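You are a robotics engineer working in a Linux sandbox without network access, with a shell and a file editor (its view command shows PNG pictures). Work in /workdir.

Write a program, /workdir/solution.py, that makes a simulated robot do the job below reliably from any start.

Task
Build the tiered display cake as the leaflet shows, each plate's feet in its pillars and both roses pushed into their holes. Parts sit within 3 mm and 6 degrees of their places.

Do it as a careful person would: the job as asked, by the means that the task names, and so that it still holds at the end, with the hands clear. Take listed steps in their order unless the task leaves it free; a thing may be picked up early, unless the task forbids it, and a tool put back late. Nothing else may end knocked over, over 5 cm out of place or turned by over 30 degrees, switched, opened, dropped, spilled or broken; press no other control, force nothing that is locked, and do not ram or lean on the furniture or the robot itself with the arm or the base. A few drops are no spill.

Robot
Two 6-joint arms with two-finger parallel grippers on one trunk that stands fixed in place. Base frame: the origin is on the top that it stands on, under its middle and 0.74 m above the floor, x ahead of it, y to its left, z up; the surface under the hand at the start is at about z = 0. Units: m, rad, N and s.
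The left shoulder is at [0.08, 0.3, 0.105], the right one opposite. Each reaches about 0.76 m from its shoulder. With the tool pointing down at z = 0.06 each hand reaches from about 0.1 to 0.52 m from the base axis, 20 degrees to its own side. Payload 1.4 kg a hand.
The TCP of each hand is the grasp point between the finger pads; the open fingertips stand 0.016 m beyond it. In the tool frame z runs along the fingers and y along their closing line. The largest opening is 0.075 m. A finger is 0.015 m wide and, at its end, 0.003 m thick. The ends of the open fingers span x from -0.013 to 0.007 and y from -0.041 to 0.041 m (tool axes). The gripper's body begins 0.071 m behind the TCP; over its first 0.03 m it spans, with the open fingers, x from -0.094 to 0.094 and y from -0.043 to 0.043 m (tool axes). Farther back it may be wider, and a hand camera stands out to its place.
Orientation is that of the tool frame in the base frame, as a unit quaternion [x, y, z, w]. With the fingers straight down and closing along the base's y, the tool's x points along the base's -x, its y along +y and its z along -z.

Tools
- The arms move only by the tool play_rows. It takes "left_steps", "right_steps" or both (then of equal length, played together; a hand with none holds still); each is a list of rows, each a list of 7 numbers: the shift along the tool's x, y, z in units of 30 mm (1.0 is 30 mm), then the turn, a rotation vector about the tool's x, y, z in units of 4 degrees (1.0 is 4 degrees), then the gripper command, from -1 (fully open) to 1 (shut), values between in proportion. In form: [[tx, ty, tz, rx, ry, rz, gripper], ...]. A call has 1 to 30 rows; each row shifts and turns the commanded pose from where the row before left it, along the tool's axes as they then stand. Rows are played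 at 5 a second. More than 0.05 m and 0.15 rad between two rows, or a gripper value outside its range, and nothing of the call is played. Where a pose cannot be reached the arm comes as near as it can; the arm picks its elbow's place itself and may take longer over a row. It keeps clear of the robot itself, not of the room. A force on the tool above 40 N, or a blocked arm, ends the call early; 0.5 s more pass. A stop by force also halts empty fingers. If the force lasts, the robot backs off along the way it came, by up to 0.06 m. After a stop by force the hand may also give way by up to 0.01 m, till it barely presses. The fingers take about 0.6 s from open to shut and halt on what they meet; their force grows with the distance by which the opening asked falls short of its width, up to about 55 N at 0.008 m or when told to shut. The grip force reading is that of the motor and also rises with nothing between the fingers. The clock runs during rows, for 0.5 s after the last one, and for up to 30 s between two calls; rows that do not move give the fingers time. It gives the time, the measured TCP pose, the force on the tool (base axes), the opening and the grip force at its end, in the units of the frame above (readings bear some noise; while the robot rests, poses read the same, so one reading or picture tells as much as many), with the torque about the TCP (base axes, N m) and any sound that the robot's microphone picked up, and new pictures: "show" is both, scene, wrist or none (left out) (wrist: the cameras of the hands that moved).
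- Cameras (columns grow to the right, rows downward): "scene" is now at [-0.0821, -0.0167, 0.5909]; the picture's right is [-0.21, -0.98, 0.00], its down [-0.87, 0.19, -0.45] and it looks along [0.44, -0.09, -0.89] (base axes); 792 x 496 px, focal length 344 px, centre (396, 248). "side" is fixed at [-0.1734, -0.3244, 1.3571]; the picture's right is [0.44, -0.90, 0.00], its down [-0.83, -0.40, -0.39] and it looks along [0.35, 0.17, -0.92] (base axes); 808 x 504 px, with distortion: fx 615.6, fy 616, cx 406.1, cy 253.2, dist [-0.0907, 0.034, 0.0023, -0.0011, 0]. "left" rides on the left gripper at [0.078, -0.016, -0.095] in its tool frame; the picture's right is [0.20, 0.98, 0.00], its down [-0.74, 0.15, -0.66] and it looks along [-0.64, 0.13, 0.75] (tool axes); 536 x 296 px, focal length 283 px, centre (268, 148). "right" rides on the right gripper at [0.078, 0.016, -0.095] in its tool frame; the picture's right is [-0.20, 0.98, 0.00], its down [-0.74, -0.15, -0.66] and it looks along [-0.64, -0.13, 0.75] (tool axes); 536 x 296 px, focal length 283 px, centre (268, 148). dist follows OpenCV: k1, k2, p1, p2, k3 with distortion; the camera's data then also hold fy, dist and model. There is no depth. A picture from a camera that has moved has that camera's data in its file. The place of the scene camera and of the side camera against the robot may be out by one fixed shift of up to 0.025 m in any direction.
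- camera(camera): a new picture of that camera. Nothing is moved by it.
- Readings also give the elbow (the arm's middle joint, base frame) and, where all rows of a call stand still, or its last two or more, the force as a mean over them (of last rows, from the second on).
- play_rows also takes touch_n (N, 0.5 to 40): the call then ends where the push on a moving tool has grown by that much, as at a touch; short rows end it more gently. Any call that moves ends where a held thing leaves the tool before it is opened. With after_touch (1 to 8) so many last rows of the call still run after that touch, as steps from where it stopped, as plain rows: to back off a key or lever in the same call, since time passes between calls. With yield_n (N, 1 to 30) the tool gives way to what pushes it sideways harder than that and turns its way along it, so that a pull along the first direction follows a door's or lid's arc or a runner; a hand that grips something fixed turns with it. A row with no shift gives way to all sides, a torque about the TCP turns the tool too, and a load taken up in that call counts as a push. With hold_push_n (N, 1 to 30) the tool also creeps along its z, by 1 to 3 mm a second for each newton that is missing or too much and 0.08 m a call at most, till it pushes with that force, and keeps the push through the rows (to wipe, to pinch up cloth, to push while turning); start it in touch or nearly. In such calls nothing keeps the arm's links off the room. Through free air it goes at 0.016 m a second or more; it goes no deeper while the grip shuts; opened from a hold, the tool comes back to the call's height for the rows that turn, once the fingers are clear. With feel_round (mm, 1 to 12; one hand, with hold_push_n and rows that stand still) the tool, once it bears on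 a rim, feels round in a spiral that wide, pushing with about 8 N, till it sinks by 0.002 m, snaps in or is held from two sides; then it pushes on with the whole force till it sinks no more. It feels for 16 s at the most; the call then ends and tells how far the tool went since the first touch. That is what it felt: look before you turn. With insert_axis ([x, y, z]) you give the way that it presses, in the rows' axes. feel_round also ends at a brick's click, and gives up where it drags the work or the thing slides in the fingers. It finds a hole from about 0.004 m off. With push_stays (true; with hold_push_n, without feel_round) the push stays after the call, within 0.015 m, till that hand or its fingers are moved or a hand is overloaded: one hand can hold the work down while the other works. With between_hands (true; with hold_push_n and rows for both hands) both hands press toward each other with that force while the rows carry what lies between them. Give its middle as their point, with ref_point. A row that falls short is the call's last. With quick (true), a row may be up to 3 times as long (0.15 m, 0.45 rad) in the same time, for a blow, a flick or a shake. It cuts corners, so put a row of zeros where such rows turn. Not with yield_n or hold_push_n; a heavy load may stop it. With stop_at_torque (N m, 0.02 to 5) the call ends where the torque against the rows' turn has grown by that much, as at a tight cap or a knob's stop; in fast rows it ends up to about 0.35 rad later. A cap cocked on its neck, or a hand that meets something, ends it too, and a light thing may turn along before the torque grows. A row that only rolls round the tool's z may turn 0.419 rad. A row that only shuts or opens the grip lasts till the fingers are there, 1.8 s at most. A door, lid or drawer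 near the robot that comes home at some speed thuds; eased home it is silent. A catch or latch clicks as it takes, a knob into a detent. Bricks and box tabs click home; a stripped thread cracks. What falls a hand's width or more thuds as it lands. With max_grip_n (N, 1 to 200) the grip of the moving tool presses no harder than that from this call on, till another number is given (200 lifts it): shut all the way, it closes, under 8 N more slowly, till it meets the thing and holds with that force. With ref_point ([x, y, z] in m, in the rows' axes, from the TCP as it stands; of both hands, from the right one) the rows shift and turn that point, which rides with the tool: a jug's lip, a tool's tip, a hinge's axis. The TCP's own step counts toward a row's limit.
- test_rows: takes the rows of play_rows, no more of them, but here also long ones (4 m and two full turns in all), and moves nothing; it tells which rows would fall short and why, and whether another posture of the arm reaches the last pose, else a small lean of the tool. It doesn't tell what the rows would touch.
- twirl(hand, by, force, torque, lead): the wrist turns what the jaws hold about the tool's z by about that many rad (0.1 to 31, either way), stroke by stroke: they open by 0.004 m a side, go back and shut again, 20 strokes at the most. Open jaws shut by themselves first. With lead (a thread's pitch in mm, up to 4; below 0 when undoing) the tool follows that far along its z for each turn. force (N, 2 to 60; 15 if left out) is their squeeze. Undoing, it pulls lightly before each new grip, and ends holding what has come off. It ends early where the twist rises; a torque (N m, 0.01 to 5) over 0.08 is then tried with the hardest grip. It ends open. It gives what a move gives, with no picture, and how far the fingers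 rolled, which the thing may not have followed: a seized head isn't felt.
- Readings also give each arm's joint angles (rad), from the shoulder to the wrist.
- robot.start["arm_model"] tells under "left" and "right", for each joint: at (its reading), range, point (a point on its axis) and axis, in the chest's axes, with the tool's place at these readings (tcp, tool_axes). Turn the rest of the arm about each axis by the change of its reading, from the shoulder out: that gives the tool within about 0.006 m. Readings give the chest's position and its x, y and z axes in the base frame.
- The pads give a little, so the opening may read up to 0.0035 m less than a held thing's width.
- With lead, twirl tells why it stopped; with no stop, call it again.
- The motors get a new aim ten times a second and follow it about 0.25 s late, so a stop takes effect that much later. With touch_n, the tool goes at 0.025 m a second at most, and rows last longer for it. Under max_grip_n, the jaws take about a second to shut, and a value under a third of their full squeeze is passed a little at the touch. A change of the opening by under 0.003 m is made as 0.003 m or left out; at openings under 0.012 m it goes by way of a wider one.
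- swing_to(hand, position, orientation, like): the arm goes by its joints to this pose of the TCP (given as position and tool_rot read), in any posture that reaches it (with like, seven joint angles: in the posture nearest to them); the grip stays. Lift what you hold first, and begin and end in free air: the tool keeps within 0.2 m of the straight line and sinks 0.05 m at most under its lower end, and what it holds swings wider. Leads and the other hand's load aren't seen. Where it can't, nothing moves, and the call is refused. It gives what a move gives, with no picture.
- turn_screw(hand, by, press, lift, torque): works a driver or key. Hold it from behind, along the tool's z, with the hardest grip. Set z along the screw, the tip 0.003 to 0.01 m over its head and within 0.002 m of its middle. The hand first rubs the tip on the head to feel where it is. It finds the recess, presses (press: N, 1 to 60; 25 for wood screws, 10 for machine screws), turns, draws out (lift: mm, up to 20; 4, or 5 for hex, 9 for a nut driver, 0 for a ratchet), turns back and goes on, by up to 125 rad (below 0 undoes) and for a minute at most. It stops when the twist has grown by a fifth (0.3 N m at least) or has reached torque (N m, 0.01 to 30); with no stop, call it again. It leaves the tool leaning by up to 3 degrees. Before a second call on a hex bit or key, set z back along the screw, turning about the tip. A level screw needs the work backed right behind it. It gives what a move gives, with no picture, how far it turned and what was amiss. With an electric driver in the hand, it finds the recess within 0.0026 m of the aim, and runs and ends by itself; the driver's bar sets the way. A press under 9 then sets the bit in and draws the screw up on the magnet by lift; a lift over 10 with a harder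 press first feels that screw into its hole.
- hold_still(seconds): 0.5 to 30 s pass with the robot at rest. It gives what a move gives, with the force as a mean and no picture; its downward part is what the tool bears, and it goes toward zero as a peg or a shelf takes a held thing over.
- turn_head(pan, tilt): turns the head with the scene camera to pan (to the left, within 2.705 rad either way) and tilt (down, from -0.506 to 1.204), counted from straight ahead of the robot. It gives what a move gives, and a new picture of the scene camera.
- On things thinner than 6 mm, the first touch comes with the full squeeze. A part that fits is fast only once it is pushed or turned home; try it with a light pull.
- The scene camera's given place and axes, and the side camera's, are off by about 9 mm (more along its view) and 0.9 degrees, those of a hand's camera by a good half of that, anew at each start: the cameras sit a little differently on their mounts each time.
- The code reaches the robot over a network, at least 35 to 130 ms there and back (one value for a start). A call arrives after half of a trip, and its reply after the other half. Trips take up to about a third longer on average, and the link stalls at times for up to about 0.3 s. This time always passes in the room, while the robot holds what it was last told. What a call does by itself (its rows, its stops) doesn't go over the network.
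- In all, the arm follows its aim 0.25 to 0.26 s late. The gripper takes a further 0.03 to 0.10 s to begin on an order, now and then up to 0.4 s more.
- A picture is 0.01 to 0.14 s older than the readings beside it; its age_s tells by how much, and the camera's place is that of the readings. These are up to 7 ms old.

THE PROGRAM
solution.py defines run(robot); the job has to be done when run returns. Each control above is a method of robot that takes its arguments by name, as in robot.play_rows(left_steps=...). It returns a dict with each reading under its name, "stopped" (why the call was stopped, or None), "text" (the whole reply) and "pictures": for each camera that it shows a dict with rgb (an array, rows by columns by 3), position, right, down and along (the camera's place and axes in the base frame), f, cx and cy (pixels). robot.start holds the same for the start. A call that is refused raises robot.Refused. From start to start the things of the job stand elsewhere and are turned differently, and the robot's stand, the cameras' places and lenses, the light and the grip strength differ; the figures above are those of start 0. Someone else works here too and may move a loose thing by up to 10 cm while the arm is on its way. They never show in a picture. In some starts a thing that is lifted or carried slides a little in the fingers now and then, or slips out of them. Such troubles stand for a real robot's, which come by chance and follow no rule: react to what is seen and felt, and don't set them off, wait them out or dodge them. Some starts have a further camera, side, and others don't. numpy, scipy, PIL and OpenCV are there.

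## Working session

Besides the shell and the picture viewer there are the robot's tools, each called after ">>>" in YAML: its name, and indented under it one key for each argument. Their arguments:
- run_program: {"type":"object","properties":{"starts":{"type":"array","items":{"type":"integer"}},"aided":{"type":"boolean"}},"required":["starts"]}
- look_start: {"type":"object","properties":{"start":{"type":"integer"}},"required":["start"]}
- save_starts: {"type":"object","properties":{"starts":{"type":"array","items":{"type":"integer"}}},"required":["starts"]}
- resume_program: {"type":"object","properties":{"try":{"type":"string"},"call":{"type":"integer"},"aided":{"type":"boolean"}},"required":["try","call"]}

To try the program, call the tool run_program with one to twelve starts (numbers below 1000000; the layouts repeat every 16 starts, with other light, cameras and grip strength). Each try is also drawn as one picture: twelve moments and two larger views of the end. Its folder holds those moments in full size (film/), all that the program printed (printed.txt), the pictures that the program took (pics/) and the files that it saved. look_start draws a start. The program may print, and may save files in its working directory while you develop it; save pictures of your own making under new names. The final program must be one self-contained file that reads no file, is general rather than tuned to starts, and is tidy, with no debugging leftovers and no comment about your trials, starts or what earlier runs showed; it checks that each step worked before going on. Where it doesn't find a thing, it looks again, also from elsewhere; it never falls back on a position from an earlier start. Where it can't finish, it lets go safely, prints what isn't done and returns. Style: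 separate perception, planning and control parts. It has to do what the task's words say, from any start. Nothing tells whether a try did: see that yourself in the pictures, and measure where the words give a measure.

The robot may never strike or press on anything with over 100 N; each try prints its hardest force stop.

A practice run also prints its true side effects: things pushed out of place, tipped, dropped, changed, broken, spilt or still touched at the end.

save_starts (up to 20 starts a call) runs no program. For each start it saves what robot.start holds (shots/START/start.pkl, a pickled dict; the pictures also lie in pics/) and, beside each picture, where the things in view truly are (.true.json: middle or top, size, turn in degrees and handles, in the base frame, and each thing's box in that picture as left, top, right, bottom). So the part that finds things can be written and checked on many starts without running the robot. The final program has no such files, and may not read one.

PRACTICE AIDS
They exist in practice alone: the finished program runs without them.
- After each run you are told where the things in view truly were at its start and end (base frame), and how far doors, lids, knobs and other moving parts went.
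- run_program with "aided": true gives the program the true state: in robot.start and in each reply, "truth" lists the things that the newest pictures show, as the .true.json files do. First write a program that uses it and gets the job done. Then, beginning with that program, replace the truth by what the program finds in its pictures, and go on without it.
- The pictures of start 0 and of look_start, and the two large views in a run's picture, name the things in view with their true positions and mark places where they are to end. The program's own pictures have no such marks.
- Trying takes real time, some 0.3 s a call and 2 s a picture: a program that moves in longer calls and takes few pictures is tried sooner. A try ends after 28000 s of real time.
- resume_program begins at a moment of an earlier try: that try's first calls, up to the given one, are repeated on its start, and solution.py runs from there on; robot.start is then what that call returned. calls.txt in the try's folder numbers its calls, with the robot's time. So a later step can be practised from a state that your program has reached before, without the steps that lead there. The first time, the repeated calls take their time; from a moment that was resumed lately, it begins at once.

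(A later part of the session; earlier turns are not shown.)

```bash
cd /workdir && cat src/h_control.py src/d_find.py
```

```text
# ======================================================================================
# Control
# ======================================================================================

class Setback(Exception):
    """A step did not go as planned; the job looks again and tries anew."""


class Blocked(Setback):
    """An arm could not get to where it was sent, but touched nothing."""


class Arm:
    """Moves one arm through rows, and corrects the lag of its soft joints by the readings."""

    FRICTION = DEG * np.array([0.2, 0.45, 0.35, 0.4, 0.5, 0.4])
    USUAL_LEAD = DEG * np.array([0, -0.3, -0.4, -0.3, 0, 0])
    WAIST_PLAY = np.array([0.002, 0, 0, 0, 0, 0])

    def __init__(self, rig, hand):
        self.rig, self.hand, self.model = rig, hand, ArmModel(hand)
        self.first_picture = rig.robot.start["pictures"][hand]
        self.model.mount = inverse(self.read_pose) @ picture_frame(self.first_picture)
        self.command = self.last_pose = self.read_pose
        self.heading, self.lag, self.lead = np.zeros((3, 6))
        self.opening = self.width
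        self.load, self.weight, self.way_out = None, 0.0, None

    def read(self, name):
        return np.array(self.rig.reading[f"{self.hand}_{name}"])

    @property
    def read_pose(self):
        return pose(Rotation.from_quat(self.read("tool_rot")).as_matrix(), self.read("position"))

    def follow(self):
        """Takes in a new reading. No weight loads the waist, so it trails its motor by the gears' play."""
        before, now = self.model.motors(np.array([self.last_pose, self.read_pose]))
        self.lag, self.last_pose = np.clip(self.lag + before - now, -self.WAIST_PLAY, self.WAIST_PLAY), self.read_pose

    @property
    def q(self):
        return self.model.true_joints(self.model.motors(self.read_pose) + self.lag)

    @property
    def aim(self):
        return self.model.motors(self.command) + self.model.offsets

    @property
    def tool(self):
        return self.model.tool(self.q)

    @property
    def width(self):
        return float(self.read("width"))

    @property
    def held(self):
        return self.load.moved(self.tool)

    @property
    def holds(self):
        return bool(self.load) and self.width > (1.5 if self.load.shape in STANDS else 4) * MM

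    def anchor(self):
        """Makes the robot's commanded pose and this arm's idea of it one and the same."""
        note("anchoring", self.hand, np.degrees(self.aim - self.aim_for(self.q)).round(1), self.weight)  #D
        self.weight *= self.holds
        self.command = self.model.as_read(self.aim_for(self.q))
        with suppress(self.rig.robot.Refused):
            self.rig.take(self.rig.robot.swing_to(
                hand=self.hand, position=self.command[:3, 3].tolist(), like=self.read("joint angles").tolist(),
                orientation=Rotation.from_matrix(self.command[:3, :3]).as_quat().tolist()))

    def play(self, corners, pace=0.01, rest=0, **options):
        """Goes through the joint corners at up to pace metres a row, and then rests for some rows."""
        aims = [self.aim]
        for corner in corners:
            steps = gap(*(self.model.tool(np.linspace(aims[-1], corner, 21))[part] for part in (np.s_[:-1], np.s_[1:])))
            length = 20 * max(norm(steps[:, :3]).max(), norm(steps[:, 3:]).max() / 4)
            change = corner - aims[-1]
            self.heading = np.where(np.abs(change) > 1e-4, np.sign(change), self.heading)
            aims += list(np.linspace(aims[-1], corner, 2 + int(length / pace))[1:])
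        aims += [aims[-1]] * rest
        tools = self.model.as_read(np.array(aims))
        steps = gap(np.eye(4), inverse(tools[:-1]) @ tools[1:]) / np.repeat([0.03, 4 * DEG], 3)
        rows = np.c_[steps, np.full(len(steps), np.clip(1 - 2 * self.opening / WIDEST, -1, 1))].round(9)
        for first in range(0, len(rows), 30):
            options[f"{self.hand}_steps"] = rows[first:first + 30].tolist()
            self.rig.take(self.rig.robot.play_rows(**options))
            stopped = self.rig.reading["stopped"]
            if stopped or "out of reach" in self.rig.reading["text"]:
                self.anchor()
                self.model.shunned.append(self.q)
                message = f"the {self.hand} arm's move ended early: {stopped or 'out of reach'}"
                raise Setback(message) if stopped else Blocked(message)
            self.command = tools[:first + 31][-1]

    def aim_for(self, q, force=0.0):
        """The command that holds the arm in a posture while its load bears down on something with a force."""
        if not self.load:
            return q + self.lead
        point = apply(self.model.tool(q), self.load.centre[None])[..., 0, :]
        return q + self.lead + yielding(self.model, q, point, (self.weight - force) * UP)

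    def learn_lead(self):
        """At rest in free air, notes how far the command is ahead of the arm, and the load's share in that."""
        if self.weight:
            sag = (self.aim_for(self.q) - self.aim_for(self.q, 1.0)) / self.FRICTION
            unusual = (self.lead + self.aim - self.aim_for(self.q) - self.USUAL_LEAD) / self.FRICTION
            self.weight = float(np.clip(self.weight + sag @ unusual / (sag @ sag + 3), 0.3, 6))
        self.lead = np.clip(self.lead + self.aim - self.aim_for(self.q), -5 * self.FRICTION, 5 * self.FRICTION)

    def travel(self, space, goal, pace=0.03):
        corners = space.route(self.q, goal) or space.route(self.q, goal, margin=0.008)
        if not corners:
            raise Blocked(f"the {self.hand} arm has no clear way")
        eased, self.lead, self.way_out = [], self.USUAL_LEAD, None
        for start, end in zip([self.q] + corners, corners):
            share = min(0.2, 0.03 / max(np.abs(end - start).max(), 1e-6))
            eased += [start + k * (end - start) for k in (share, 0.5, 1 - 2 * share, 1 - 0.5 * share, 1)]
        self.play(self.aim_for(np.array(eased)), pace, rest=1)
        if (np.abs(self.aim - self.aim_for(self.q)) > 3.5 * self.FRICTION).any():
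            self.anchor()
        self.learn_lead()

    def glide(self, goal, pace=0.008):
        """Moves the tool along a straight line. Friction changes sides in the joints that turn back."""
        start = self.tool
        way = gap(start, goal)
        count = 1 + int(max(norm(way[:3]), norm(way[3:]) / 4) / pace)
        q = self.model.solve(np.array([nudge(start, way * n / count) for n in range(1, count + 1)]))
        if not (self.model.slack(q) > -0.02).all():
            self.model.shunned.append(self.q)
            raise Blocked(f"a straight move of the {self.hand} arm leaves its reach")
        turning_back = np.clip((self.q - q) * self.heading, 0, self.FRICTION)
        self.play(self.aim_for(q) - self.heading * turning_back, 1.5 * pace, rest=1)

    @property
    def held_back(self):
        """Whether the tool is so far behind its command that it must be leaning on something."""
        return norm(gap(*self.model.tool(np.array([self.aim_for(self.q), self.aim])))[:3]) > 0.013

    def settle(self, goal, tolerance=0.5 * MM, point=np.zeros(3), until=lambda: False):
        """Corrects the command until the tool, and above all a point on it, rests at the goal."""
        q = self.model.solve(goal)
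        for gain in (1.0, 0.9, 0.7, 0.6, 0.5, 0.5):
            miss = gap(self.tool @ shift(point), goal @ shift(point))
            settled = max(norm(miss[:3] / tolerance), norm(miss[3:] / tolerance) / 20) < 1
            if self.held_back or until():
                return
            if settled or norm(miss[:3]) > 0.025 or not np.isfinite(q).all():
                break
            change = np.where(np.abs(q - self.q) > 0.03 * DEG, q - self.q, 0)
            self.play([self.aim + gain * (change - self.heading * self.FRICTION * (change * self.heading < 0))], rest=1)
        self.learn_lead()

    def reach(self, goal, pace=0.008, **settling):
        self.glide(goal, pace)
        self.settle(goal, **settling)

    def withdraw(self):
        """Goes back along the straight line by which the hand went in among things, as far as it reaches."""
        if self.way_out is not None:
            ends = [nudge(self.tool, share * gap(self.tool, self.way_out)) for share in (1.0, 0.8, 0.6)]
            self.glide(next((end for end in ends if self.model.slack(self.model.solve(end)) > -0.02), ends[-1]), 0.006)
        self.way_out = None

    def press(self, goal, force):
        """Pushes the load straight down with a force, on the upright line through the goal."""
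        q = self.model.solve(shift(UP * (self.tool[2, 3] - goal[2, 3] - 1 * MM)) @ goal)
        self.play([self.aim_for(q if np.isfinite(q).all() else self.q, force)], rest=2)

    def bear(self, weight):
        """Takes the load's weight over, or hands it back, without moving."""
        self.weight = weight
        self.play([self.aim_for(self.q)], rest=1)

    def open(self, width=WIDEST):
        self.opening, self.load, self.weight = width, None, 0.0
        if abs(self.width - width) > 2 * MM:
            self.play([], rest=2, max_grip_n=200)

    def grip(self, force):
        self.opening = 0.0
        self.play([], rest=4, max_grip_n=force)


def picture_frame(picture):
    axes = np.c_[picture["right"], picture["down"], picture["along"]]
    return pose(Rotation.from_matrix(axes).as_matrix(), picture["position"])


class Rig:
    """The robot: its two arms and its cameras."""

    def __init__(self, robot):
        self.robot, self.reading = robot, robot.start
        self.left, self.right = self.arms = [Arm(self, hand) for hand in HANDS]
        self.balances = {name: View(robot.start["pictures"][name], None, None).table_balance()
                         for name in HANDS + ("scene",)}

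    @property
    def mishaps(self):
        """What ends an attempt: a setback, a refused call, or figures that do not work out."""
        return Setback, self.robot.Refused, ValueError

    def take(self, reading):
        self.reading = reading
        for arm in self.arms:
            arm.follow()

    def arm(self, hand):
        return self.arms[HANDS.index(hand)]

    def other(self, arm):
        return self.right if arm is self.left else self.left

    def turn_head(self, aside):
        pan, tilt = self.robot.start["head pan, tilt"]
        self.robot.turn_head(pan=pan + aside, tilt=tilt)

    def look(self, arm=None):
        """A new view from an arm's camera, or from the head's."""
        name = arm.hand if arm else "scene"
        picture = self.robot.camera(camera=name)["pictures"][name]
        frame = arm.tool @ arm.model.mount if arm else picture_frame(picture)
        return View(picture, frame, Bulk([(a.model, a.q, a.width) for a in self.arms]), self.balances[name])


# The stretch of table (x, y) on which things are looked for.
AREA = np.array([[-0.06, -0.68], [0.62, 0.6]])
QUARTER = np.arange(-45, 45, 15) * DEG
DOWN = unit([[0.01, 0, -1]])


def best(things):
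    return max(things, key=lambda thing: thing.score, default=None)


def area_spots(spacing):
    return np.c_[tuple(grid(*(np.arange(low, high, spacing) for low, high in AREA.T), [0.0]))]


def find_fixture(shape, view, yaws, height=0.0, lean=0.0, others=(), unsure=0.001):
    """Searches the whole table for a large thing that stands at a known height."""
    base = pose(turn(1, lean), UP * height)
    mark = apply(base, (shape.middle if lean else UP * shape.top)[None])
    spots = area_spots(0.05)
    spots = spots[view.shows(spots + mark, others) & (view.like(shape.material, view.project(spots + mark)) > 0.5)]
    guesses = [slide(Thing(shape, pose(turn(2, yaw), spot) @ base), view, 0.035, others)
               for spot in spots for yaw in yaws]
    guesses.sort(key=lambda thing: -thing.score)
    return best(fit(guess, [view], near(guess.frame, [0.02, 0.02, unsure], [unsure, unsure, 0.2]),
                    others, (10, 7, 4, 2.5, 2))
                for guess in guesses[:4])


def stack_motion(stack, centre, view):
    """The motion on the table that takes a stack of things to a new centre and turns it as the view shows it."""
    def support(motion):
        moved = [thing.moved(motion) for thing in stack]
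        return sum(fit(thing, [view], near(thing.frame, 1 * MM, 0.3 * DEG),
                       [other for other in moved if other is not thing], (3, 2)).support
                   for thing in moved)

    return max(pose(turn(2, np.arange(-45, 45, 1.5) * DEG), centre * [1, 1, 0]) @ shift(stack[0].centre * [-1, -1, 0]),
               key=support)


def resting_poses(shape, spot, tilts=None):
    """The ways in which a small part can rest with its middle over a spot."""
    for tilt in np.array(tilts or ((0, 54, 84, 180) if shape is ROSE else (0, 90, 180))) * DEG:
        radius, height = (shape.profile - shape.middle[1:]).T
        lift = (radius * np.sin(tilt) - height * np.cos(tilt)).max()
        for azimuth in np.arange(0, 360, 30 if shape is ROSE else 15) * DEG if 0 < tilt < 3 else [0.0]:
            yield axis_frame(ring(np.sin(tilt), np.cos(tilt), azimuth), spot + UP * lift) @ shift(-shape.middle)


def resting_belief(thing, height=3 * MM):
    """A belief that a part keeps its tilt and height, which gives way to plain evidence."""
    def belief(frame):
        moved = Thing(thing.shape, frame).centre - thing.centre
        turned = gap(thing.frame, frame)[3:]
        firm = np.r_[moved[2] / height, turned[:2] / (1.5 * DEG)]
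        return np.r_[moved[:2] / 0.01, turned[2] / 0.3, 2 * np.arcsinh(firm / 2)]
    return belief


def part_name(thing, view):
    if thing.shape is not ROSE:
        return "tall pillar" if thing.shape is TALL else "short pillar"
    column, row = np.rint(view.project(thing.at(UP * 0.012))).astype(int)
    half = int(0.016 / view.pixel_size(thing.centre))
    patch = np.s_[max(row - half, 0):row + half, max(column - half, 0):column + half]
    weights = view.likeness[PETAL][patch] * view.colour[patch][..., 0] + 1e-6
    return "red rose" if np.average(view.hue[0][patch], weights=weights) > 1.15 else "pink rose"


def backdrop(eye, rays, things):
    """How far each ray goes before it meets one of the things or the table, and what it meets."""
    distances, materials = eye[2] / np.maximum(-rays[:, 2], 1e-3), np.full(len(rays), OPEN)
    for thing in things:
        ahead = np.flatnonzero(norm(np.cross(thing.centre - eye, rays)) < thing.shape.reach)
        distance, material = thing.cast(eye, rays[ahead])
        nearer = distance < distances[ahead]
        distances[ahead[nearer]] = distance[nearer]
        materials[ahead[nearer]] = material[nearer] if thing.shape in FACES else VAGUE
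    return distances, materials


def levels_under(view, pixel, fixtures):
    """The heights of the faces on which a part that is seen at a pixel may lie."""
    levels = []
    for level in [0.0] + [thing.frame[2, 3] + face for thing in fixtures for face in FACES.get(thing.shape, ())]:
        spot = view.on_level(pixel, level + 0.012)
        drop = backdrop(spot, DOWN, fixtures)[0][0]
        if abs(drop - 0.012) < 3 * MM and all(thing.shape.distance(thing.local(spot)) > -8 * MM for thing in fixtures):
            levels.append(level)
    return levels or [0.0]


# What gives a part away: a material, the shapes that have it, the backdrops that hide it, and its least half width.
CLUES = [(PETAL, [ROSE], [RIBBON, VAGUE], 4 * MM), (WHITE, [TALL, SHORT], PALE + [VAGUE, DARK], 4 * MM)]
# On a cake, only its gold band shows a pillar.
CLUES_ON_CAKE = {ROSE: CLUES, **{shape: CLUES + [(GOLD, [shape], [OPEN, WOOD, GOLD, RIM, DARK, VAGUE], 1 * MM)]
                                 for shape in (TALL, SHORT)}}


def find_parts(view, fixtures, farthest=1.0, clues=CLUES):
    """The pillars and roses that a view shows."""
    step = 2
    pixels = np.stack(np.meshgrid(*(np.arange(0, n, step) for n in view.size)), -1)
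    rays = view.rays(pixels)
    distance, behind = (x.reshape(pixels.shape[:2]) for x in backdrop(view.eye, rays.reshape(-1, 3), fixtures))
    ground = view.eye + distance[..., None] * rays
    inside = (((ground[..., :2] > AREA[0]) & (ground[..., :2] < AREA[1])).all(-1) & (norm(ground) > 0.07)
              & (distance < farthest))
    inside[inside] = view.shows(ground[inside])
    found, light = [], ndimage.gaussian_filter(view.colour[::step, ::step, 0], 2) ** 2
    for material, shapes, alike, thinnest in clues:
        mask = ndimage.binary_fill_holes((view.likeness[material, ::step, ::step] > 0.6) & ndimage.binary_erosion(
            inside & ~np.isin(behind, alike), iterations=2))
        for _ in range(24 if material == WHITE else 4):
            for part in found:
                covered = np.zeros_like(mask)
                covered[mask] = part.cast(view.eye, rays[mask])[1] != OPEN
                mask &= ~ndimage.binary_dilation(covered, iterations=2)
            thickness = ndimage.distance_transform_edt(mask) * step * distance / view.focal
            seed = np.unravel_index(np.argmax(ndimage.gaussian_filter(thickness, 1) * (thickness >= thinnest) * light),
                                    mask.shape)
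            if thickness[seed] < thinnest:
                break
            apart = norm(rays - rays[seed]) * distance[seed]
            pixel = pixels[mask & (apart < (0.012 if material == GOLD else 0.03))].mean(0)
            part = explain_patch([view], pixel, shapes, fixtures + found,
                                 levels_under(view, pixel, fixtures), material == GOLD)
            mask &= apart > 0.01
            if part.score > 0.42 and all(norm(part.centre - other.centre) > 0.014 for other in found + fixtures):
                found.append(part)
    return found


def explain_patch(views, pixel, shapes, others, levels, is_band=False):
    """The part and pose that best account for a patch of the first view, and suit the other views."""
    fits = []
    for level in levels:
        guesses = []
        for shape in shapes:
            for frame in resting_poses(shape, UP * level):
                guess = Thing(shape, frame)
                mark = guess.at(UP * (shape.top - 6 * MM)) if is_band else guess.centre
                guess = guess.moved(shift(views[0].on_level(pixel, mark[2]) - mark))
                guess = slide(guess, views[0], 0.01 if is_band else 0.018, others)
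                guess.score += sum(slide(guess, view, 2.5 * MM, others).score for view in views[1:])
                guesses.append(guess)
        guesses.sort(key=lambda thing: -thing.score)
        fits += [fit(guess, views, resting_belief(guess), others, (4, 2.5, 1.5))
                 for guess in guesses[:12 if is_band else 5]]
    return best(replace(part, score=part.score * min(1.0, 0.3 + Outline(part, views[0], others).share),
                        name=part_name(part, views[0])) for part in fits)
```

```bash
cd /workdir && cat src/b_shapes.py src/c_view.py
```

```text
# What a surface looks like. OPEN is whatever lies behind a thing, VAGUE has no one colour.
OPEN, WHITE, CREAM, GOLD, RIM, RIBBON, PETAL, LEAF, DARK, WOOD, MARBLE, SHADE, VAGUE = range(13)
PALE = [WHITE, CREAM, MARBLE]


class Shape:
    """What a rigid body offers: cast (rays), lines (candidate edges) and distance (to points)."""

    def edges(self, eye, spacing):
        """Points where the material changes as seen from the eye, the direction across
        each edge, and the materials before and beyond it."""
        points, tangents = self.lines(eye, spacing)
        across = unit(np.cross(points - eye, tangents))
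        before, beyond = (self.cast(eye, unit(points + side * 6e-5 * across - eye))[1] for side in (-1, 1))
        flip = before == OPEN
        across[flip], before[flip], beyond[flip] = -across[flip], beyond[flip], OPEN
        keep = (before != beyond) & (before != VAGUE) & (beyond != VAGUE)
        return points[keep], across[keep], before[keep], beyond[keep]


class Board(Shape):
    """A box that stands on its frame's origin; sizes in mm."""

    def __init__(self, size, material):
        self.half, self.material = MM * np.array(size) / 2, material
        self.middle, self.top, self.reach = UP * self.half, 2 * self.half[2], norm(self.half)

    def cast(self, eye, rays):
        near_side = (self.middle - np.sign(rays) * self.half - eye) / (rays + 1e-12)
        far_side = (self.middle + np.sign(rays) * self.half - eye) / (rays + 1e-12)
        hit = (near_side.max(1) < far_side.min(1)) & (near_side.max(1) > 0)
        return np.where(hit, near_side.max(1), np.inf), np.where(hit, self.material, OPEN)

    def lines(self, eye, spacing):
        points, tangents = [], []
        for axis, half in enumerate(self.half):
            steps = np.linspace(-1, 1, 2 + int(min(2 * half / spacing, 40)))[1:-1]
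            points.append(np.roll(np.c_[tuple(grid(steps, [-1, 1], [-1, 1]))], axis, 1))
            tangents.append(np.tile(np.eye(3)[axis], (len(points[-1]), 1)))
        return np.concatenate(points) * self.half + self.middle, np.concatenate(tangents)

    def distance(self, points):
        return box_distance(np.abs(points - self.middle) - self.half)


class Turned(Shape):
    """A solid of revolution, with holes let into its top and feet set under it.

    A profile lists (radius, height, material of the stretch up to here) in mm, from the
    bottom upward. Height 0 is the face that the part rests on once it is seated.
    """

    def __init__(self, profile, holes=(), feet=()):
        self.profile = MM * np.array(profile, float)[:, :2]
        self.radius, self.top = self.profile.max(0)
        self.material = profile[int(np.argmax(self.profile[:, 1]))][2]
        self.holes = np.array([(x * MM, y * MM, self.top) for x, y, _ in holes]).reshape(-1, 3)
        self.feet = np.array([(x * MM, y * MM, 0.0) for x, y in feet]).reshape(-1, 3)
        self.mouths = np.array([(bore + 1.5) * MM for _, _, bore in holes])
        turned = [(np.zeros(3), profile)]
        turned += [(at, [(bore + 1.5, 0, CREAM), (bore, -1.5, CREAM), (bore, -14, DARK), (0, -14, DARK)])
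                   for at, (_, _, bore) in zip(self.holes, holes)]
        turned += [(at, [(0, -7, DARK), (2.3, -7, DARK), (3.7, -4, DARK), (3.7, 0, DARK)]) for at in self.feet]
        cones = np.array([(*(at + UP * z0 * MM), r0 * MM, (r1 - r0) * MM, (z1 - z0 or 0.02) * MM, material, n)
                          for n, (at, points) in enumerate(turned)
                          for (r0, z0, _), (r1, z1, material) in zip(points, points[1:])])
        self.origins, (self.start, self.flare, self.rise) = cones[:, :3], cones[:, 3:6].T
        self.materials, self.pierced = cones[:, 6].astype(int), cones[:, 7] == 0
        self.bottom = self.origins[:, 2].min()
        self.middle = UP * (self.top + self.bottom) / 2
        self.reach = np.hypot(self.radius, (self.top - self.bottom) / 2)

    def cast(self, eye, rays):
        origin, slope = eye - self.origins, self.flare / self.rise
        radius = self.start + slope * origin[:, 2]
        climb = rays[:, 2:] * slope
        a = (rays[:, :2] ** 2).sum(1, keepdims=True) - climb ** 2
        b = rays[:, :2] @ origin[:, :2].T - radius * climb
        root = b * b - a * ((origin[:, :2] ** 2).sum(1) - radius ** 2)
        distance = (-b - np.sign(self.rise) * np.sqrt(np.abs(root))) / (a + 1e-30)
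        share = (origin[:, 2] + distance * rays[:, 2:]) / self.rise
        distance[(root < 0) | (share < -1e-3) | (share > 1 + 1e-3) | (distance < 0)] = np.inf
        if len(self.holes) and eye[2] > self.top:
            on_top = eye + rays * (self.top - eye[2]) / np.minimum(rays[:, 2:], -1e-9)
            through = (norm(on_top[:, None] - self.holes) < 0.997 * self.mouths).any(1)
            distance[np.ix_(through, self.pierced)] = np.inf
        nearest = distance.min(1)
        return nearest, np.where(np.isfinite(nearest), self.materials[distance.argmin(1)], OPEN)

    def lines(self, eye, spacing):
        counts = np.where(self.start > 0, np.clip(2 * np.pi * self.start / spacing, 10, 110), 0).astype(int)
        cone = np.repeat(np.arange(len(counts)), counts)
        angle = 2 * np.pi * (np.arange(len(cone)) + 0.3) / counts[cone]
        points = [self.origins[cone] + ring(self.start[cone], 0, angle)]
        tangents = [ring(1, 0, angle + np.pi / 2)]
        origin = eye - self.origins
        cosine = (self.start + self.flare / self.rise * origin[:, 2]) / (norm(origin[:, :2]) + 1e-9)
        counts = np.where(np.abs(cosine) < 1, np.hypot(self.flare, self.rise) / spacing + 0.6, 0).astype(int)
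        cone = np.repeat(np.arange(len(counts)), counts)
        share = (np.arange(len(cone)) % counts[cone] + 0.5) / counts[cone]
        for side in (1, -1):
            angle = np.arctan2(origin[cone, 1], origin[cone, 0]) + side * np.arccos(cosine[cone])
            along = ring(self.flare[cone], self.rise[cone], angle)
            points.append(self.origins[cone] + ring(self.start[cone], 0, angle) + share[:, None] * along)
            tangents.append(along)
        return np.concatenate(points), np.concatenate(tangents)

    def distance(self, points):
        walls = self.rise > 1.2 * MM
        offset, half = points[..., None, :] - self.origins[walls], self.rise[walls] / 2
        radius = (self.start + self.flare / 2 + np.abs(self.flare) / 4)[walls]
        beyond = np.stack([norm(offset[..., :2]) - radius, np.abs(offset[..., 2] - half) - half], -1)
        return box_distance(beyond).min(-1)

    @cached_property
    def spheres(self):
        """Centres and radii of spheres that stand for the part while it is carried."""
        if self.radius < 0.03:
            heights = np.linspace(self.bottom + 2 * MM, self.top - 0.6 * self.radius, 8)
            centres = heights[:, None] * UP
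            return centres, np.minimum(self.radius, 0.55 * (heights - self.bottom))
        angles, cake = np.arange(0, 360, 12) * DEG, self.profile[-2, 0] + 3 * MM
        layers = [(ring(self.radius - 2 * MM, 2 * MM, angles), 2.5 * MM), (self.feet - 3 * MM * UP, 4 * MM),
                  (ring(cake - 15 * MM, self.top - 16 * MM, angles[::3]), 19 * MM)]
        return np.concatenate([c for c, _ in layers]), np.concatenate([np.full(len(c), r) for c, r in layers])


def box_distance(beyond):
    return norm(np.maximum(beyond, 0)) + np.minimum(beyond.max(-1), 0)


def square(half):
    return [(half, half), (-half, half), (-half, -half), (half, -half)]


def drum(radius, bottom, top):
    return Turned([(0, bottom, VAGUE), (radius, bottom, VAGUE), (radius, top, VAGUE), (0, top, VAGUE)])


def pillar_shape(collar, shaft, peg, height):
    return Turned([(0, -13, WHITE), (peg - 1.5, -13, WHITE), (peg, -9, WHITE), (peg, 0, WHITE), (collar, 0, WHITE),
                   (collar, 3, WHITE), (shaft, 6, WHITE), (shaft, height - 10, WHITE), (collar, height - 10, WHITE),
                   (collar, height - 7.5, WHITE), (collar, height - 4.5, GOLD), (collar, height, WHITE),
                   (5.5, height, WHITE), (4, height - 2.5, WHITE), (4, height - 11, DARK), (0, height - 11, DARK)])


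def tier_shape(plate, thick, cake, ribbon, height, holes, feet=()):
    face, edge = (GOLD, RIM) if feet else (MARBLE, MARBLE)
    return Turned([(0, 0, SHADE), (plate, 0, SHADE), (plate, thick, edge), (cake + 2.5, thick, face),
                   (cake + 2.5, thick + 3, VAGUE), (cake, thick + 5, VAGUE), (cake, ribbon, RIBBON),
                   (cake, height - 3, CREAM), (cake - 1, height - 1, CREAM), (cake - 3, height, CREAM),
                   (0, height, CREAM)], holes, feet)


TALL = pillar_shape(11, 8, 4, 50)
SHORT = pillar_shape(9, 6.8, 3.7, 40)
ROSE = Turned([(0, -13, WHITE), (1.4, -13, WHITE), (2.8, -9, WHITE), (2.8, 0, WHITE), (10, 0, LEAF), (12, 3, LEAF),
               (13.2, 3, PETAL), (15.2, 8, PETAL), (16.5, 17, PETAL),
               (12, 21.5, PETAL), (4, 24.5, PETAL), (0, 24.5, PETAL)])
BOTTOM = tier_shape(115, 10, 95, 27, 64, [(x, y, 4.7) for x, y in square(36.8)] + [(0, 0, 3.2)])
MIDDLE = tier_shape(78, 4, 61.9, 19.7, 48, [(x, y, 3.8) for x, y in square(21.9)], square(36.8))
TOP = tier_shape(55, 4, 39, 19.7, 42, [(0, 0, 3.3)], square(21.9))
TIER_NAMES = {BOTTOM: "bottom tier", MIDDLE: "middle tier", TOP: "top tier"}
STAND_HEIGHT = 42 * MM
STANDS = {MIDDLE: drum(57, -42, -7), TOP: drum(38, -42, -7)}
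WEIGHTS = {MIDDLE: 2.8, TOP: 1.2}
RACK = Board((106, 258, 20), WOOD)
BRACKETS = {MIDDLE: Board((22, 164, 7), VAGUE), TOP: Board((22, 124, 7), VAGUE), RACK: Board((154, 24, 7), VAGUE)}
# The heights of the faces on which a stray part may come to lie.
FACES = {RACK: [RACK.top], **{tier: [tier.profile[2, 1], tier.top] for tier in (BOTTOM, MIDDLE, TOP)}}
LEAFLET, LEAFLET_LEAN = Board((3, 420, 305), WHITE), 30 * DEG


@dataclass(eq=False)
class Thing:
    """A body where it was last seen, and how plainly the pictures showed it there."""
    shape: Shape
    frame: np.ndarray
    name: str = ""
    score: float = 0.0
    marks: tuple = ()    # for each view, how plainly it showed each edge point
    covariance: np.ndarray = None

    @property
    def support(self):
        """How much of the pictures this pose explains, beyond what chance would."""
        return sum((marks - 0.15).sum() for marks in self.marks)

    @property
    def scores(self):
        """The score in each view; NaN where little of the thing was in sight."""
        return np.array([marks.mean() if len(marks) > 20 else np.nan for marks in self.marks])

    @property
    def axis(self):
        return self.frame[:3, 2]

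    @property
    def centre(self):
        return self.at(self.shape.middle)

    def at(self, points):
        return points @ self.frame[:3, :3].T + self.frame[:3, 3]

    def local(self, points):
        return (points - self.frame[:3, 3]) @ self.frame[:3, :3]

    def moved(self, motion):
        return replace(self, frame=motion @ self.frame)

    def cast(self, eye, rays):
        return self.shape.cast(self.local(eye), rays @ self.frame[:3, :3])


# ======================================================================================
# Perception
# ======================================================================================

def ramp(x, low, high):
    return np.clip((x - low) / (high - low), 0, 1)


class Bulk:
    """The robot's own body as something that blocks the view."""

    def __init__(self, postures):
        """postures: an (ArmModel, joints, finger opening) for each arm."""
        self.centres = np.concatenate([arm.spheres(q, width)[arm.round] for arm, q, width in postures])
        self.radii = np.concatenate([arm.radii[arm.round] for arm, _, _ in postures])
        self.hands = [(inverse(arm.tool(q)), arm.hand_solids(width)) for arm, q, width in postures]

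    def hides(self, eye, points):
        rays, towards = unit(points - eye), self.centres - eye
        along = rays @ towards.T
        hidden = (((towards ** 2).sum(1) - along ** 2 < self.radii ** 2) & (along > 1.5 * self.radii)
                  & (along < norm(points - eye)[:, None])).any(1)
        for back, solids in self.hands:
            speed = np.einsum("spk,nk->nsp", solids[..., :3], (points - eye) @ back[:3, :3].T) + 1e-12
            crossing = (solids[..., 3] - solids[..., :3] @ apply(back, eye[None])[0]) / speed
            enter, leave = np.where(speed < 0, crossing, 0).max(2), np.where(speed > 0, crossing, 1).min(2)
            hidden |= (enter < leave).any(1)
        return hidden


class View:
    """One picture, the camera that took it, and how like each material its pixels are."""

    def __init__(self, picture, frame, bulk, balance=(0.0, 0.0)):
        self.rgb, self.frame, self.bulk, self.balance = picture["rgb"], frame, bulk, balance
        self.focal = picture["f"]
        self.middle = np.array([picture["cx"], picture["cy"]]) - 0.5
        self.size = np.array(self.rgb.shape[1::-1])
        self.slack = 0.02 * MM

    def placed(self, frame, slack=0.02 * MM):
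        """The same picture from a corrected camera pose; slack is how far it may still misplace things."""
        view = copy(self)
        view.frame, view.slack = frame, slack
        return view

    def doubted(self, slack=1 * MM):
        return self.placed(self.frame, slack)

    @property
    def eye(self):
        return self.frame[:3, 3]

    def project(self, points):
        local = (points - self.eye) @ self.frame[:3, :3]
        return self.focal * local[..., :2] / np.maximum(local[..., 2:], 1e-3) + self.middle

    def rays(self, pixels):
        flat = (np.asarray(pixels, float) - self.middle) / self.focal
        return unit(np.concatenate([flat, np.ones_like(flat[..., :1])], -1)) @ self.frame[:3, :3].T

    def on_level(self, pixels, height):
        rays = self.rays(pixels)
        return self.eye + rays * (height - self.eye[2]) / np.minimum(rays[..., 2:], -1e-3)

    def pixel_size(self, point):
        return max((point - self.eye) @ self.frame[:3, 2], 0.02) / self.focal

    def shows(self, points, things=(), border=4):
        """Which points are in the picture and hidden by neither the robot nor the things."""
        pixels = self.project(points)
        seen = ((pixels > border) & (pixels < self.size - 1 - border)).all(1) & ~self.bulk.hides(self.eye, points)
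        rays, distance = unit(points - self.eye), norm(points - self.eye)
        for thing in things:
            near = seen & (norm(np.cross(thing.centre - self.eye, rays)) < thing.shape.reach)
            if near.any():
                seen[near] = thing.cast(self.eye, rays[near])[0] > distance[near] - 1 * MM
        return seen

    @cached_property
    def colour(self):
        return cv2.GaussianBlur(self.rgb.astype(np.float32), (0, 0), 0.7)

    @cached_property
    def hue(self):
        """Tint (green to red, the same in light and shade) and warmth (blue to yellow)."""
        red, green, blue = np.log(self.colour + 4).transpose(2, 0, 1)
        return red - 1.5 * green + 0.5 * blue - self.balance[0], green - blue - self.balance[1]

    def table_balance(self):
        """This camera's colour cast, judged by the table top, which fills most of a view."""
        tint, warmth = self.hue
        table = (warmth < 0.42) & (self.colour[..., 1] > 50)
        table &= tint < np.percentile(tint[table], 20) + 0.07
        return float(np.median(tint[table])) + 0.22, float(np.median(warmth[table])) - 0.26

    @cached_property
    def contrast(self):
        """Brightness and two colour differences, weighted so that colour edges count too."""
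        return cv2.transform(self.colour, np.array([[0.33, 0.34, 0.33], [2.0, -3.0, 1.0], [0.4, 0.4, -0.8]]))

    @cached_property
    def likeness(self):
        tint, warmth = self.hue
        light = self.colour.max(2)
        around = cv2.blur(cv2.dilate(light, np.ones((21, 21), np.uint8)), (9, 9))
        maps = np.zeros((VAGUE,) + light.shape, np.float32)
        untinted = ramp(tint, -0.15, -0.07) * ramp(tint, 0.26, 0.14) * ramp(light, 35, 75)
        maps[PALE] = np.maximum(untinted * ramp(warmth, 0.56, 0.4), ramp(self.colour.min(2), 175, 205))
        maps[CREAM] = np.maximum(maps[CREAM], untinted * ramp(warmth, 0.7, 0.5))
        maps[[GOLD, RIM]] = ramp(warmth, 0.33, 0.52) * ramp(tint, 0.25, 0.1) * ramp(light, 25, 55)
        maps[[RIBBON, PETAL]] = ramp(tint, 0.15, 0.38) * ramp(warmth - 0.5 * tint, 0.4, 0.2)
        maps[DARK] = ramp(light / (around + 1), 0.8, 0.5)
        maps[WOOD] = ramp(warmth, 0.35, 0.5) * ramp(tint, 0.0, 0.08)
        maps[LEAF] = (1 - maps[PETAL]) * (1 - maps[WHITE])
        maps[SHADE] = 0.7
        return maps

    def like(self, materials, pixels):
        column, row = np.moveaxis(np.clip(np.rint(pixels).astype(int), 0, self.size - 1), -1, 0)
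        return self.likeness[materials, row, column]


class Outline:
    """The edges that a thing should show in a view."""

    def __init__(self, thing, view, others=(), spacing=3.0):
        size = view.pixel_size(thing.centre)
        points, across, before, beyond = thing.shape.edges(thing.local(view.eye), spacing * size)
        points, across = apply(thing.frame, points), across @ thing.frame[:3, :3].T
        seen = view.shows(points, others)
        self.view, self.share = view, seen.sum() / max(len(seen), 1)
        self.points, self.before, self.beyond = points[seen], before[seen], beyond[seen]
        self.pixels = view.project(self.points)
        self.ragged = (self.before == PETAL) & (self.beyond == OPEN)
        self.stands_out = np.ones(len(self.points))
        rays, pale = unit(self.points - view.eye), np.isin(self.before, PALE)
        for other in others:
            ahead = pale & (norm(np.cross(other.centre - view.eye, rays)) < other.shape.reach)
            if ahead.any():
                self.stands_out[ahead] *= ~np.isin(other.cast(view.eye, rays[ahead])[1], PALE)
        self.normals = unit(across[seen] @ view.frame[:3, :2])

    def agreement(self, pixels, step=1.6):
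        """How well the colours on both sides suit each edge, were it at these pixels."""
        aside, before, beyond = step * self.normals[:, None], self.before[:, None], self.beyond[:, None]
        outside = self.view.like(np.where(beyond == OPEN, before, beyond), pixels + aside)
        return (self.view.like(before, pixels - aside)
                * np.where(beyond == OPEN, 1 - 0.7 * outside * self.stands_out[:, None], outside))

    def best_shift(self, reach, stride=2):
        """The shift in the picture at which the colours agree best, and how well they do."""
        steps = stride * np.arange(-(reach // stride), reach // stride + 1)
        shifts = np.c_[tuple(grid(steps, steps))]
        scores = self.agreement(self.pixels[:, None] + shifts, max(1.6, stride)).mean(0)
        best = np.argmax(scores - 0.02 * (norm(shifts) / reach) ** 2)
        return shifts[best], scores[best]

    def measure(self, reach):
        """For each edge, how far along its normal the picture has it, and how plainly."""
        offsets = np.arange(-reach - 1, reach + 1.01, 0.5)
        pixels = self.pixels[:, None] + offsets[:, None] * self.normals[:, None]
        along = (self.normals[:, ::-1] * [1, -1])[:, None]
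        colours = sum(cv2.remap(self.view.contrast, (pixels + side * along).astype(np.float32), None,
                                cv2.INTER_CUBIC, borderMode=cv2.BORDER_REPLICATE) for side in (-0.7, 0.7)) / 2
        slope = norm(np.gradient(colours, 0.5, axis=1))
        left, middle, right = slope[:, :-2], slope[:, 1:-1], slope[:, 2:]
        plain = middle ** 2 / (middle ** 2 + 7.0 ** 2) * (0.1 + 0.9 * self.agreement(pixels[:, 1:-1]))
        plain *= (middle >= left) & (middle > right)
        pick = np.arange(len(plain)), np.argmax(
            plain * middle ** 0.25 * np.exp(-0.5 * (offsets[1:-1] / reach) ** 2), 1)
        fine = np.clip((right - left)[pick] / (2 * (2 * middle - left - right)[pick] + 1e-6), -1, 1)
        return offsets[1:-1][pick[1]] + 0.5 * fine, plain[pick]


def near(frame, metres, radians, axes=np.eye(3)):
    """A belief that a pose is about this one, give or take so much along and about the axes."""
    spread = np.r_[np.broadcast_to(metres, 3), np.broadcast_to(radians, 3)]
    return lambda other: (gap(frame, other).reshape(2, 3) @ axes).ravel() / spread


def slide(thing, view, reach, others=(), normal=UP):
    """The thing moved within a plane, by up to reach, to where its colours agree best."""
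    outline = Outline(thing, view, others, spacing=5)
    if len(outline.points) < 8:
        return replace(thing, score=0.0)
    pixels = max(int(reach / view.pixel_size(thing.centre)), 2)
    moved, score = outline.best_shift(pixels, max(pixels // 12, 1 + (pixels > 4)))
    ray = view.rays(view.project(thing.centre) + moved)
    centre = view.eye + ray * ((thing.centre - view.eye) @ normal) / (ray @ normal)
    return replace(thing, frame=shift(centre - thing.centre) @ thing.frame, score=score)


def fit(thing, views, belief, others=(), reaches=(6, 4, 2.5, 2)):
    """Refines a thing's pose until its edges lie on those in the views.

    belief gives the scaled errors of a pose by what was known before. Each view may have faults: a shift,
    a widened outline and a wrong scale. The result's score tells how plainly the views show the thing there.
    """
    frame, faults = thing.frame, np.zeros((len(views), 4))
    firmness = 1 / np.ravel([[view.slack / view.pixel_size(thing.centre)] * 2 + [0.1, 0.1 * MM / thing.shape.reach]
                             for view in views])
    for reach in reaches:
        rows, misses, plainness, spreads = [np.zeros((0, 6 + faults.size))], [[]], [[]], [[]]
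        outlines = [Outline(replace(thing, frame=frame), view, others) for view in views]
        counts = [len(outline.points) for outline in outlines]
        for n, (view, outline) in enumerate(zip(views, outlines)):
            if not counts[n]:
                continue
            by_faults = np.zeros((len(outline.points),) + faults.shape)
            by_faults[:, n] = np.c_[outline.normals, outline.beyond == OPEN,
                                    ((outline.pixels - outline.pixels.mean(0)) * outline.normals).sum(1)]
            outline.pixels = outline.pixels + (by_faults[:, n] @ faults[n])[:, None] * outline.normals
            local = (outline.points - view.eye) @ view.frame[:3, :3]
            slope = np.c_[outline.normals, -(outline.normals * local[:, :2]).sum(1) / local[:, 2]]
            slope = view.focal * slope / local[:, 2:] @ view.frame[:3, :3].T
            rows.append(np.c_[slope, np.cross(outline.points - frame[:3, 3], slope), by_faults.reshape(len(slope), -1)])
            miss, plain = outline.measure(reach)
            misses.append(miss)
            plainness.append(plain)
            spreads.append(0.7 + outline.ragged * 1.5 * MM / view.pixel_size(thing.centre))
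        rows, misses, plainness, spreads = (np.concatenate(x) for x in (rows, misses, plainness, spreads))
        if len(rows) < 12:
            return replace(thing, score=0.0, marks=[np.zeros(0)] * len(views))
        doubt = belief(frame)
        doubt_rows = np.array([belief(nudge(frame, d)) - doubt for d in 1e-5 * np.eye(6)]).T / 1e-5
        known = np.diag(np.r_[np.ones(6), firmness ** 2])
        known[:6, :6] += doubt_rows.T @ doubt_rows
        pull = -np.r_[doubt_rows.T @ doubt, firmness ** 2 * faults.ravel()]
        left = misses
        for scale in reach * np.array([0.7, 0.4, 0.3]):
            weights = plainness / (1 + (left / scale) ** 2) / spreads ** 2
            information = rows.T @ (weights[:, None] * rows) + known
            step = np.linalg.solve(information, rows.T @ (weights * misses) + pull)
            left = misses - rows @ step
        frame, faults = nudge(frame, step[:6]), faults + step[6:].reshape(faults.shape)
    marks = plainness * np.exp(-0.5 * (left / 1.2) ** 2)
    return replace(thing, frame=frame, score=float(marks.mean()), marks=np.split(marks, np.cumsum(counts)[:-1]),
                   covariance=np.linalg.inv(information)[:6, :6])
```

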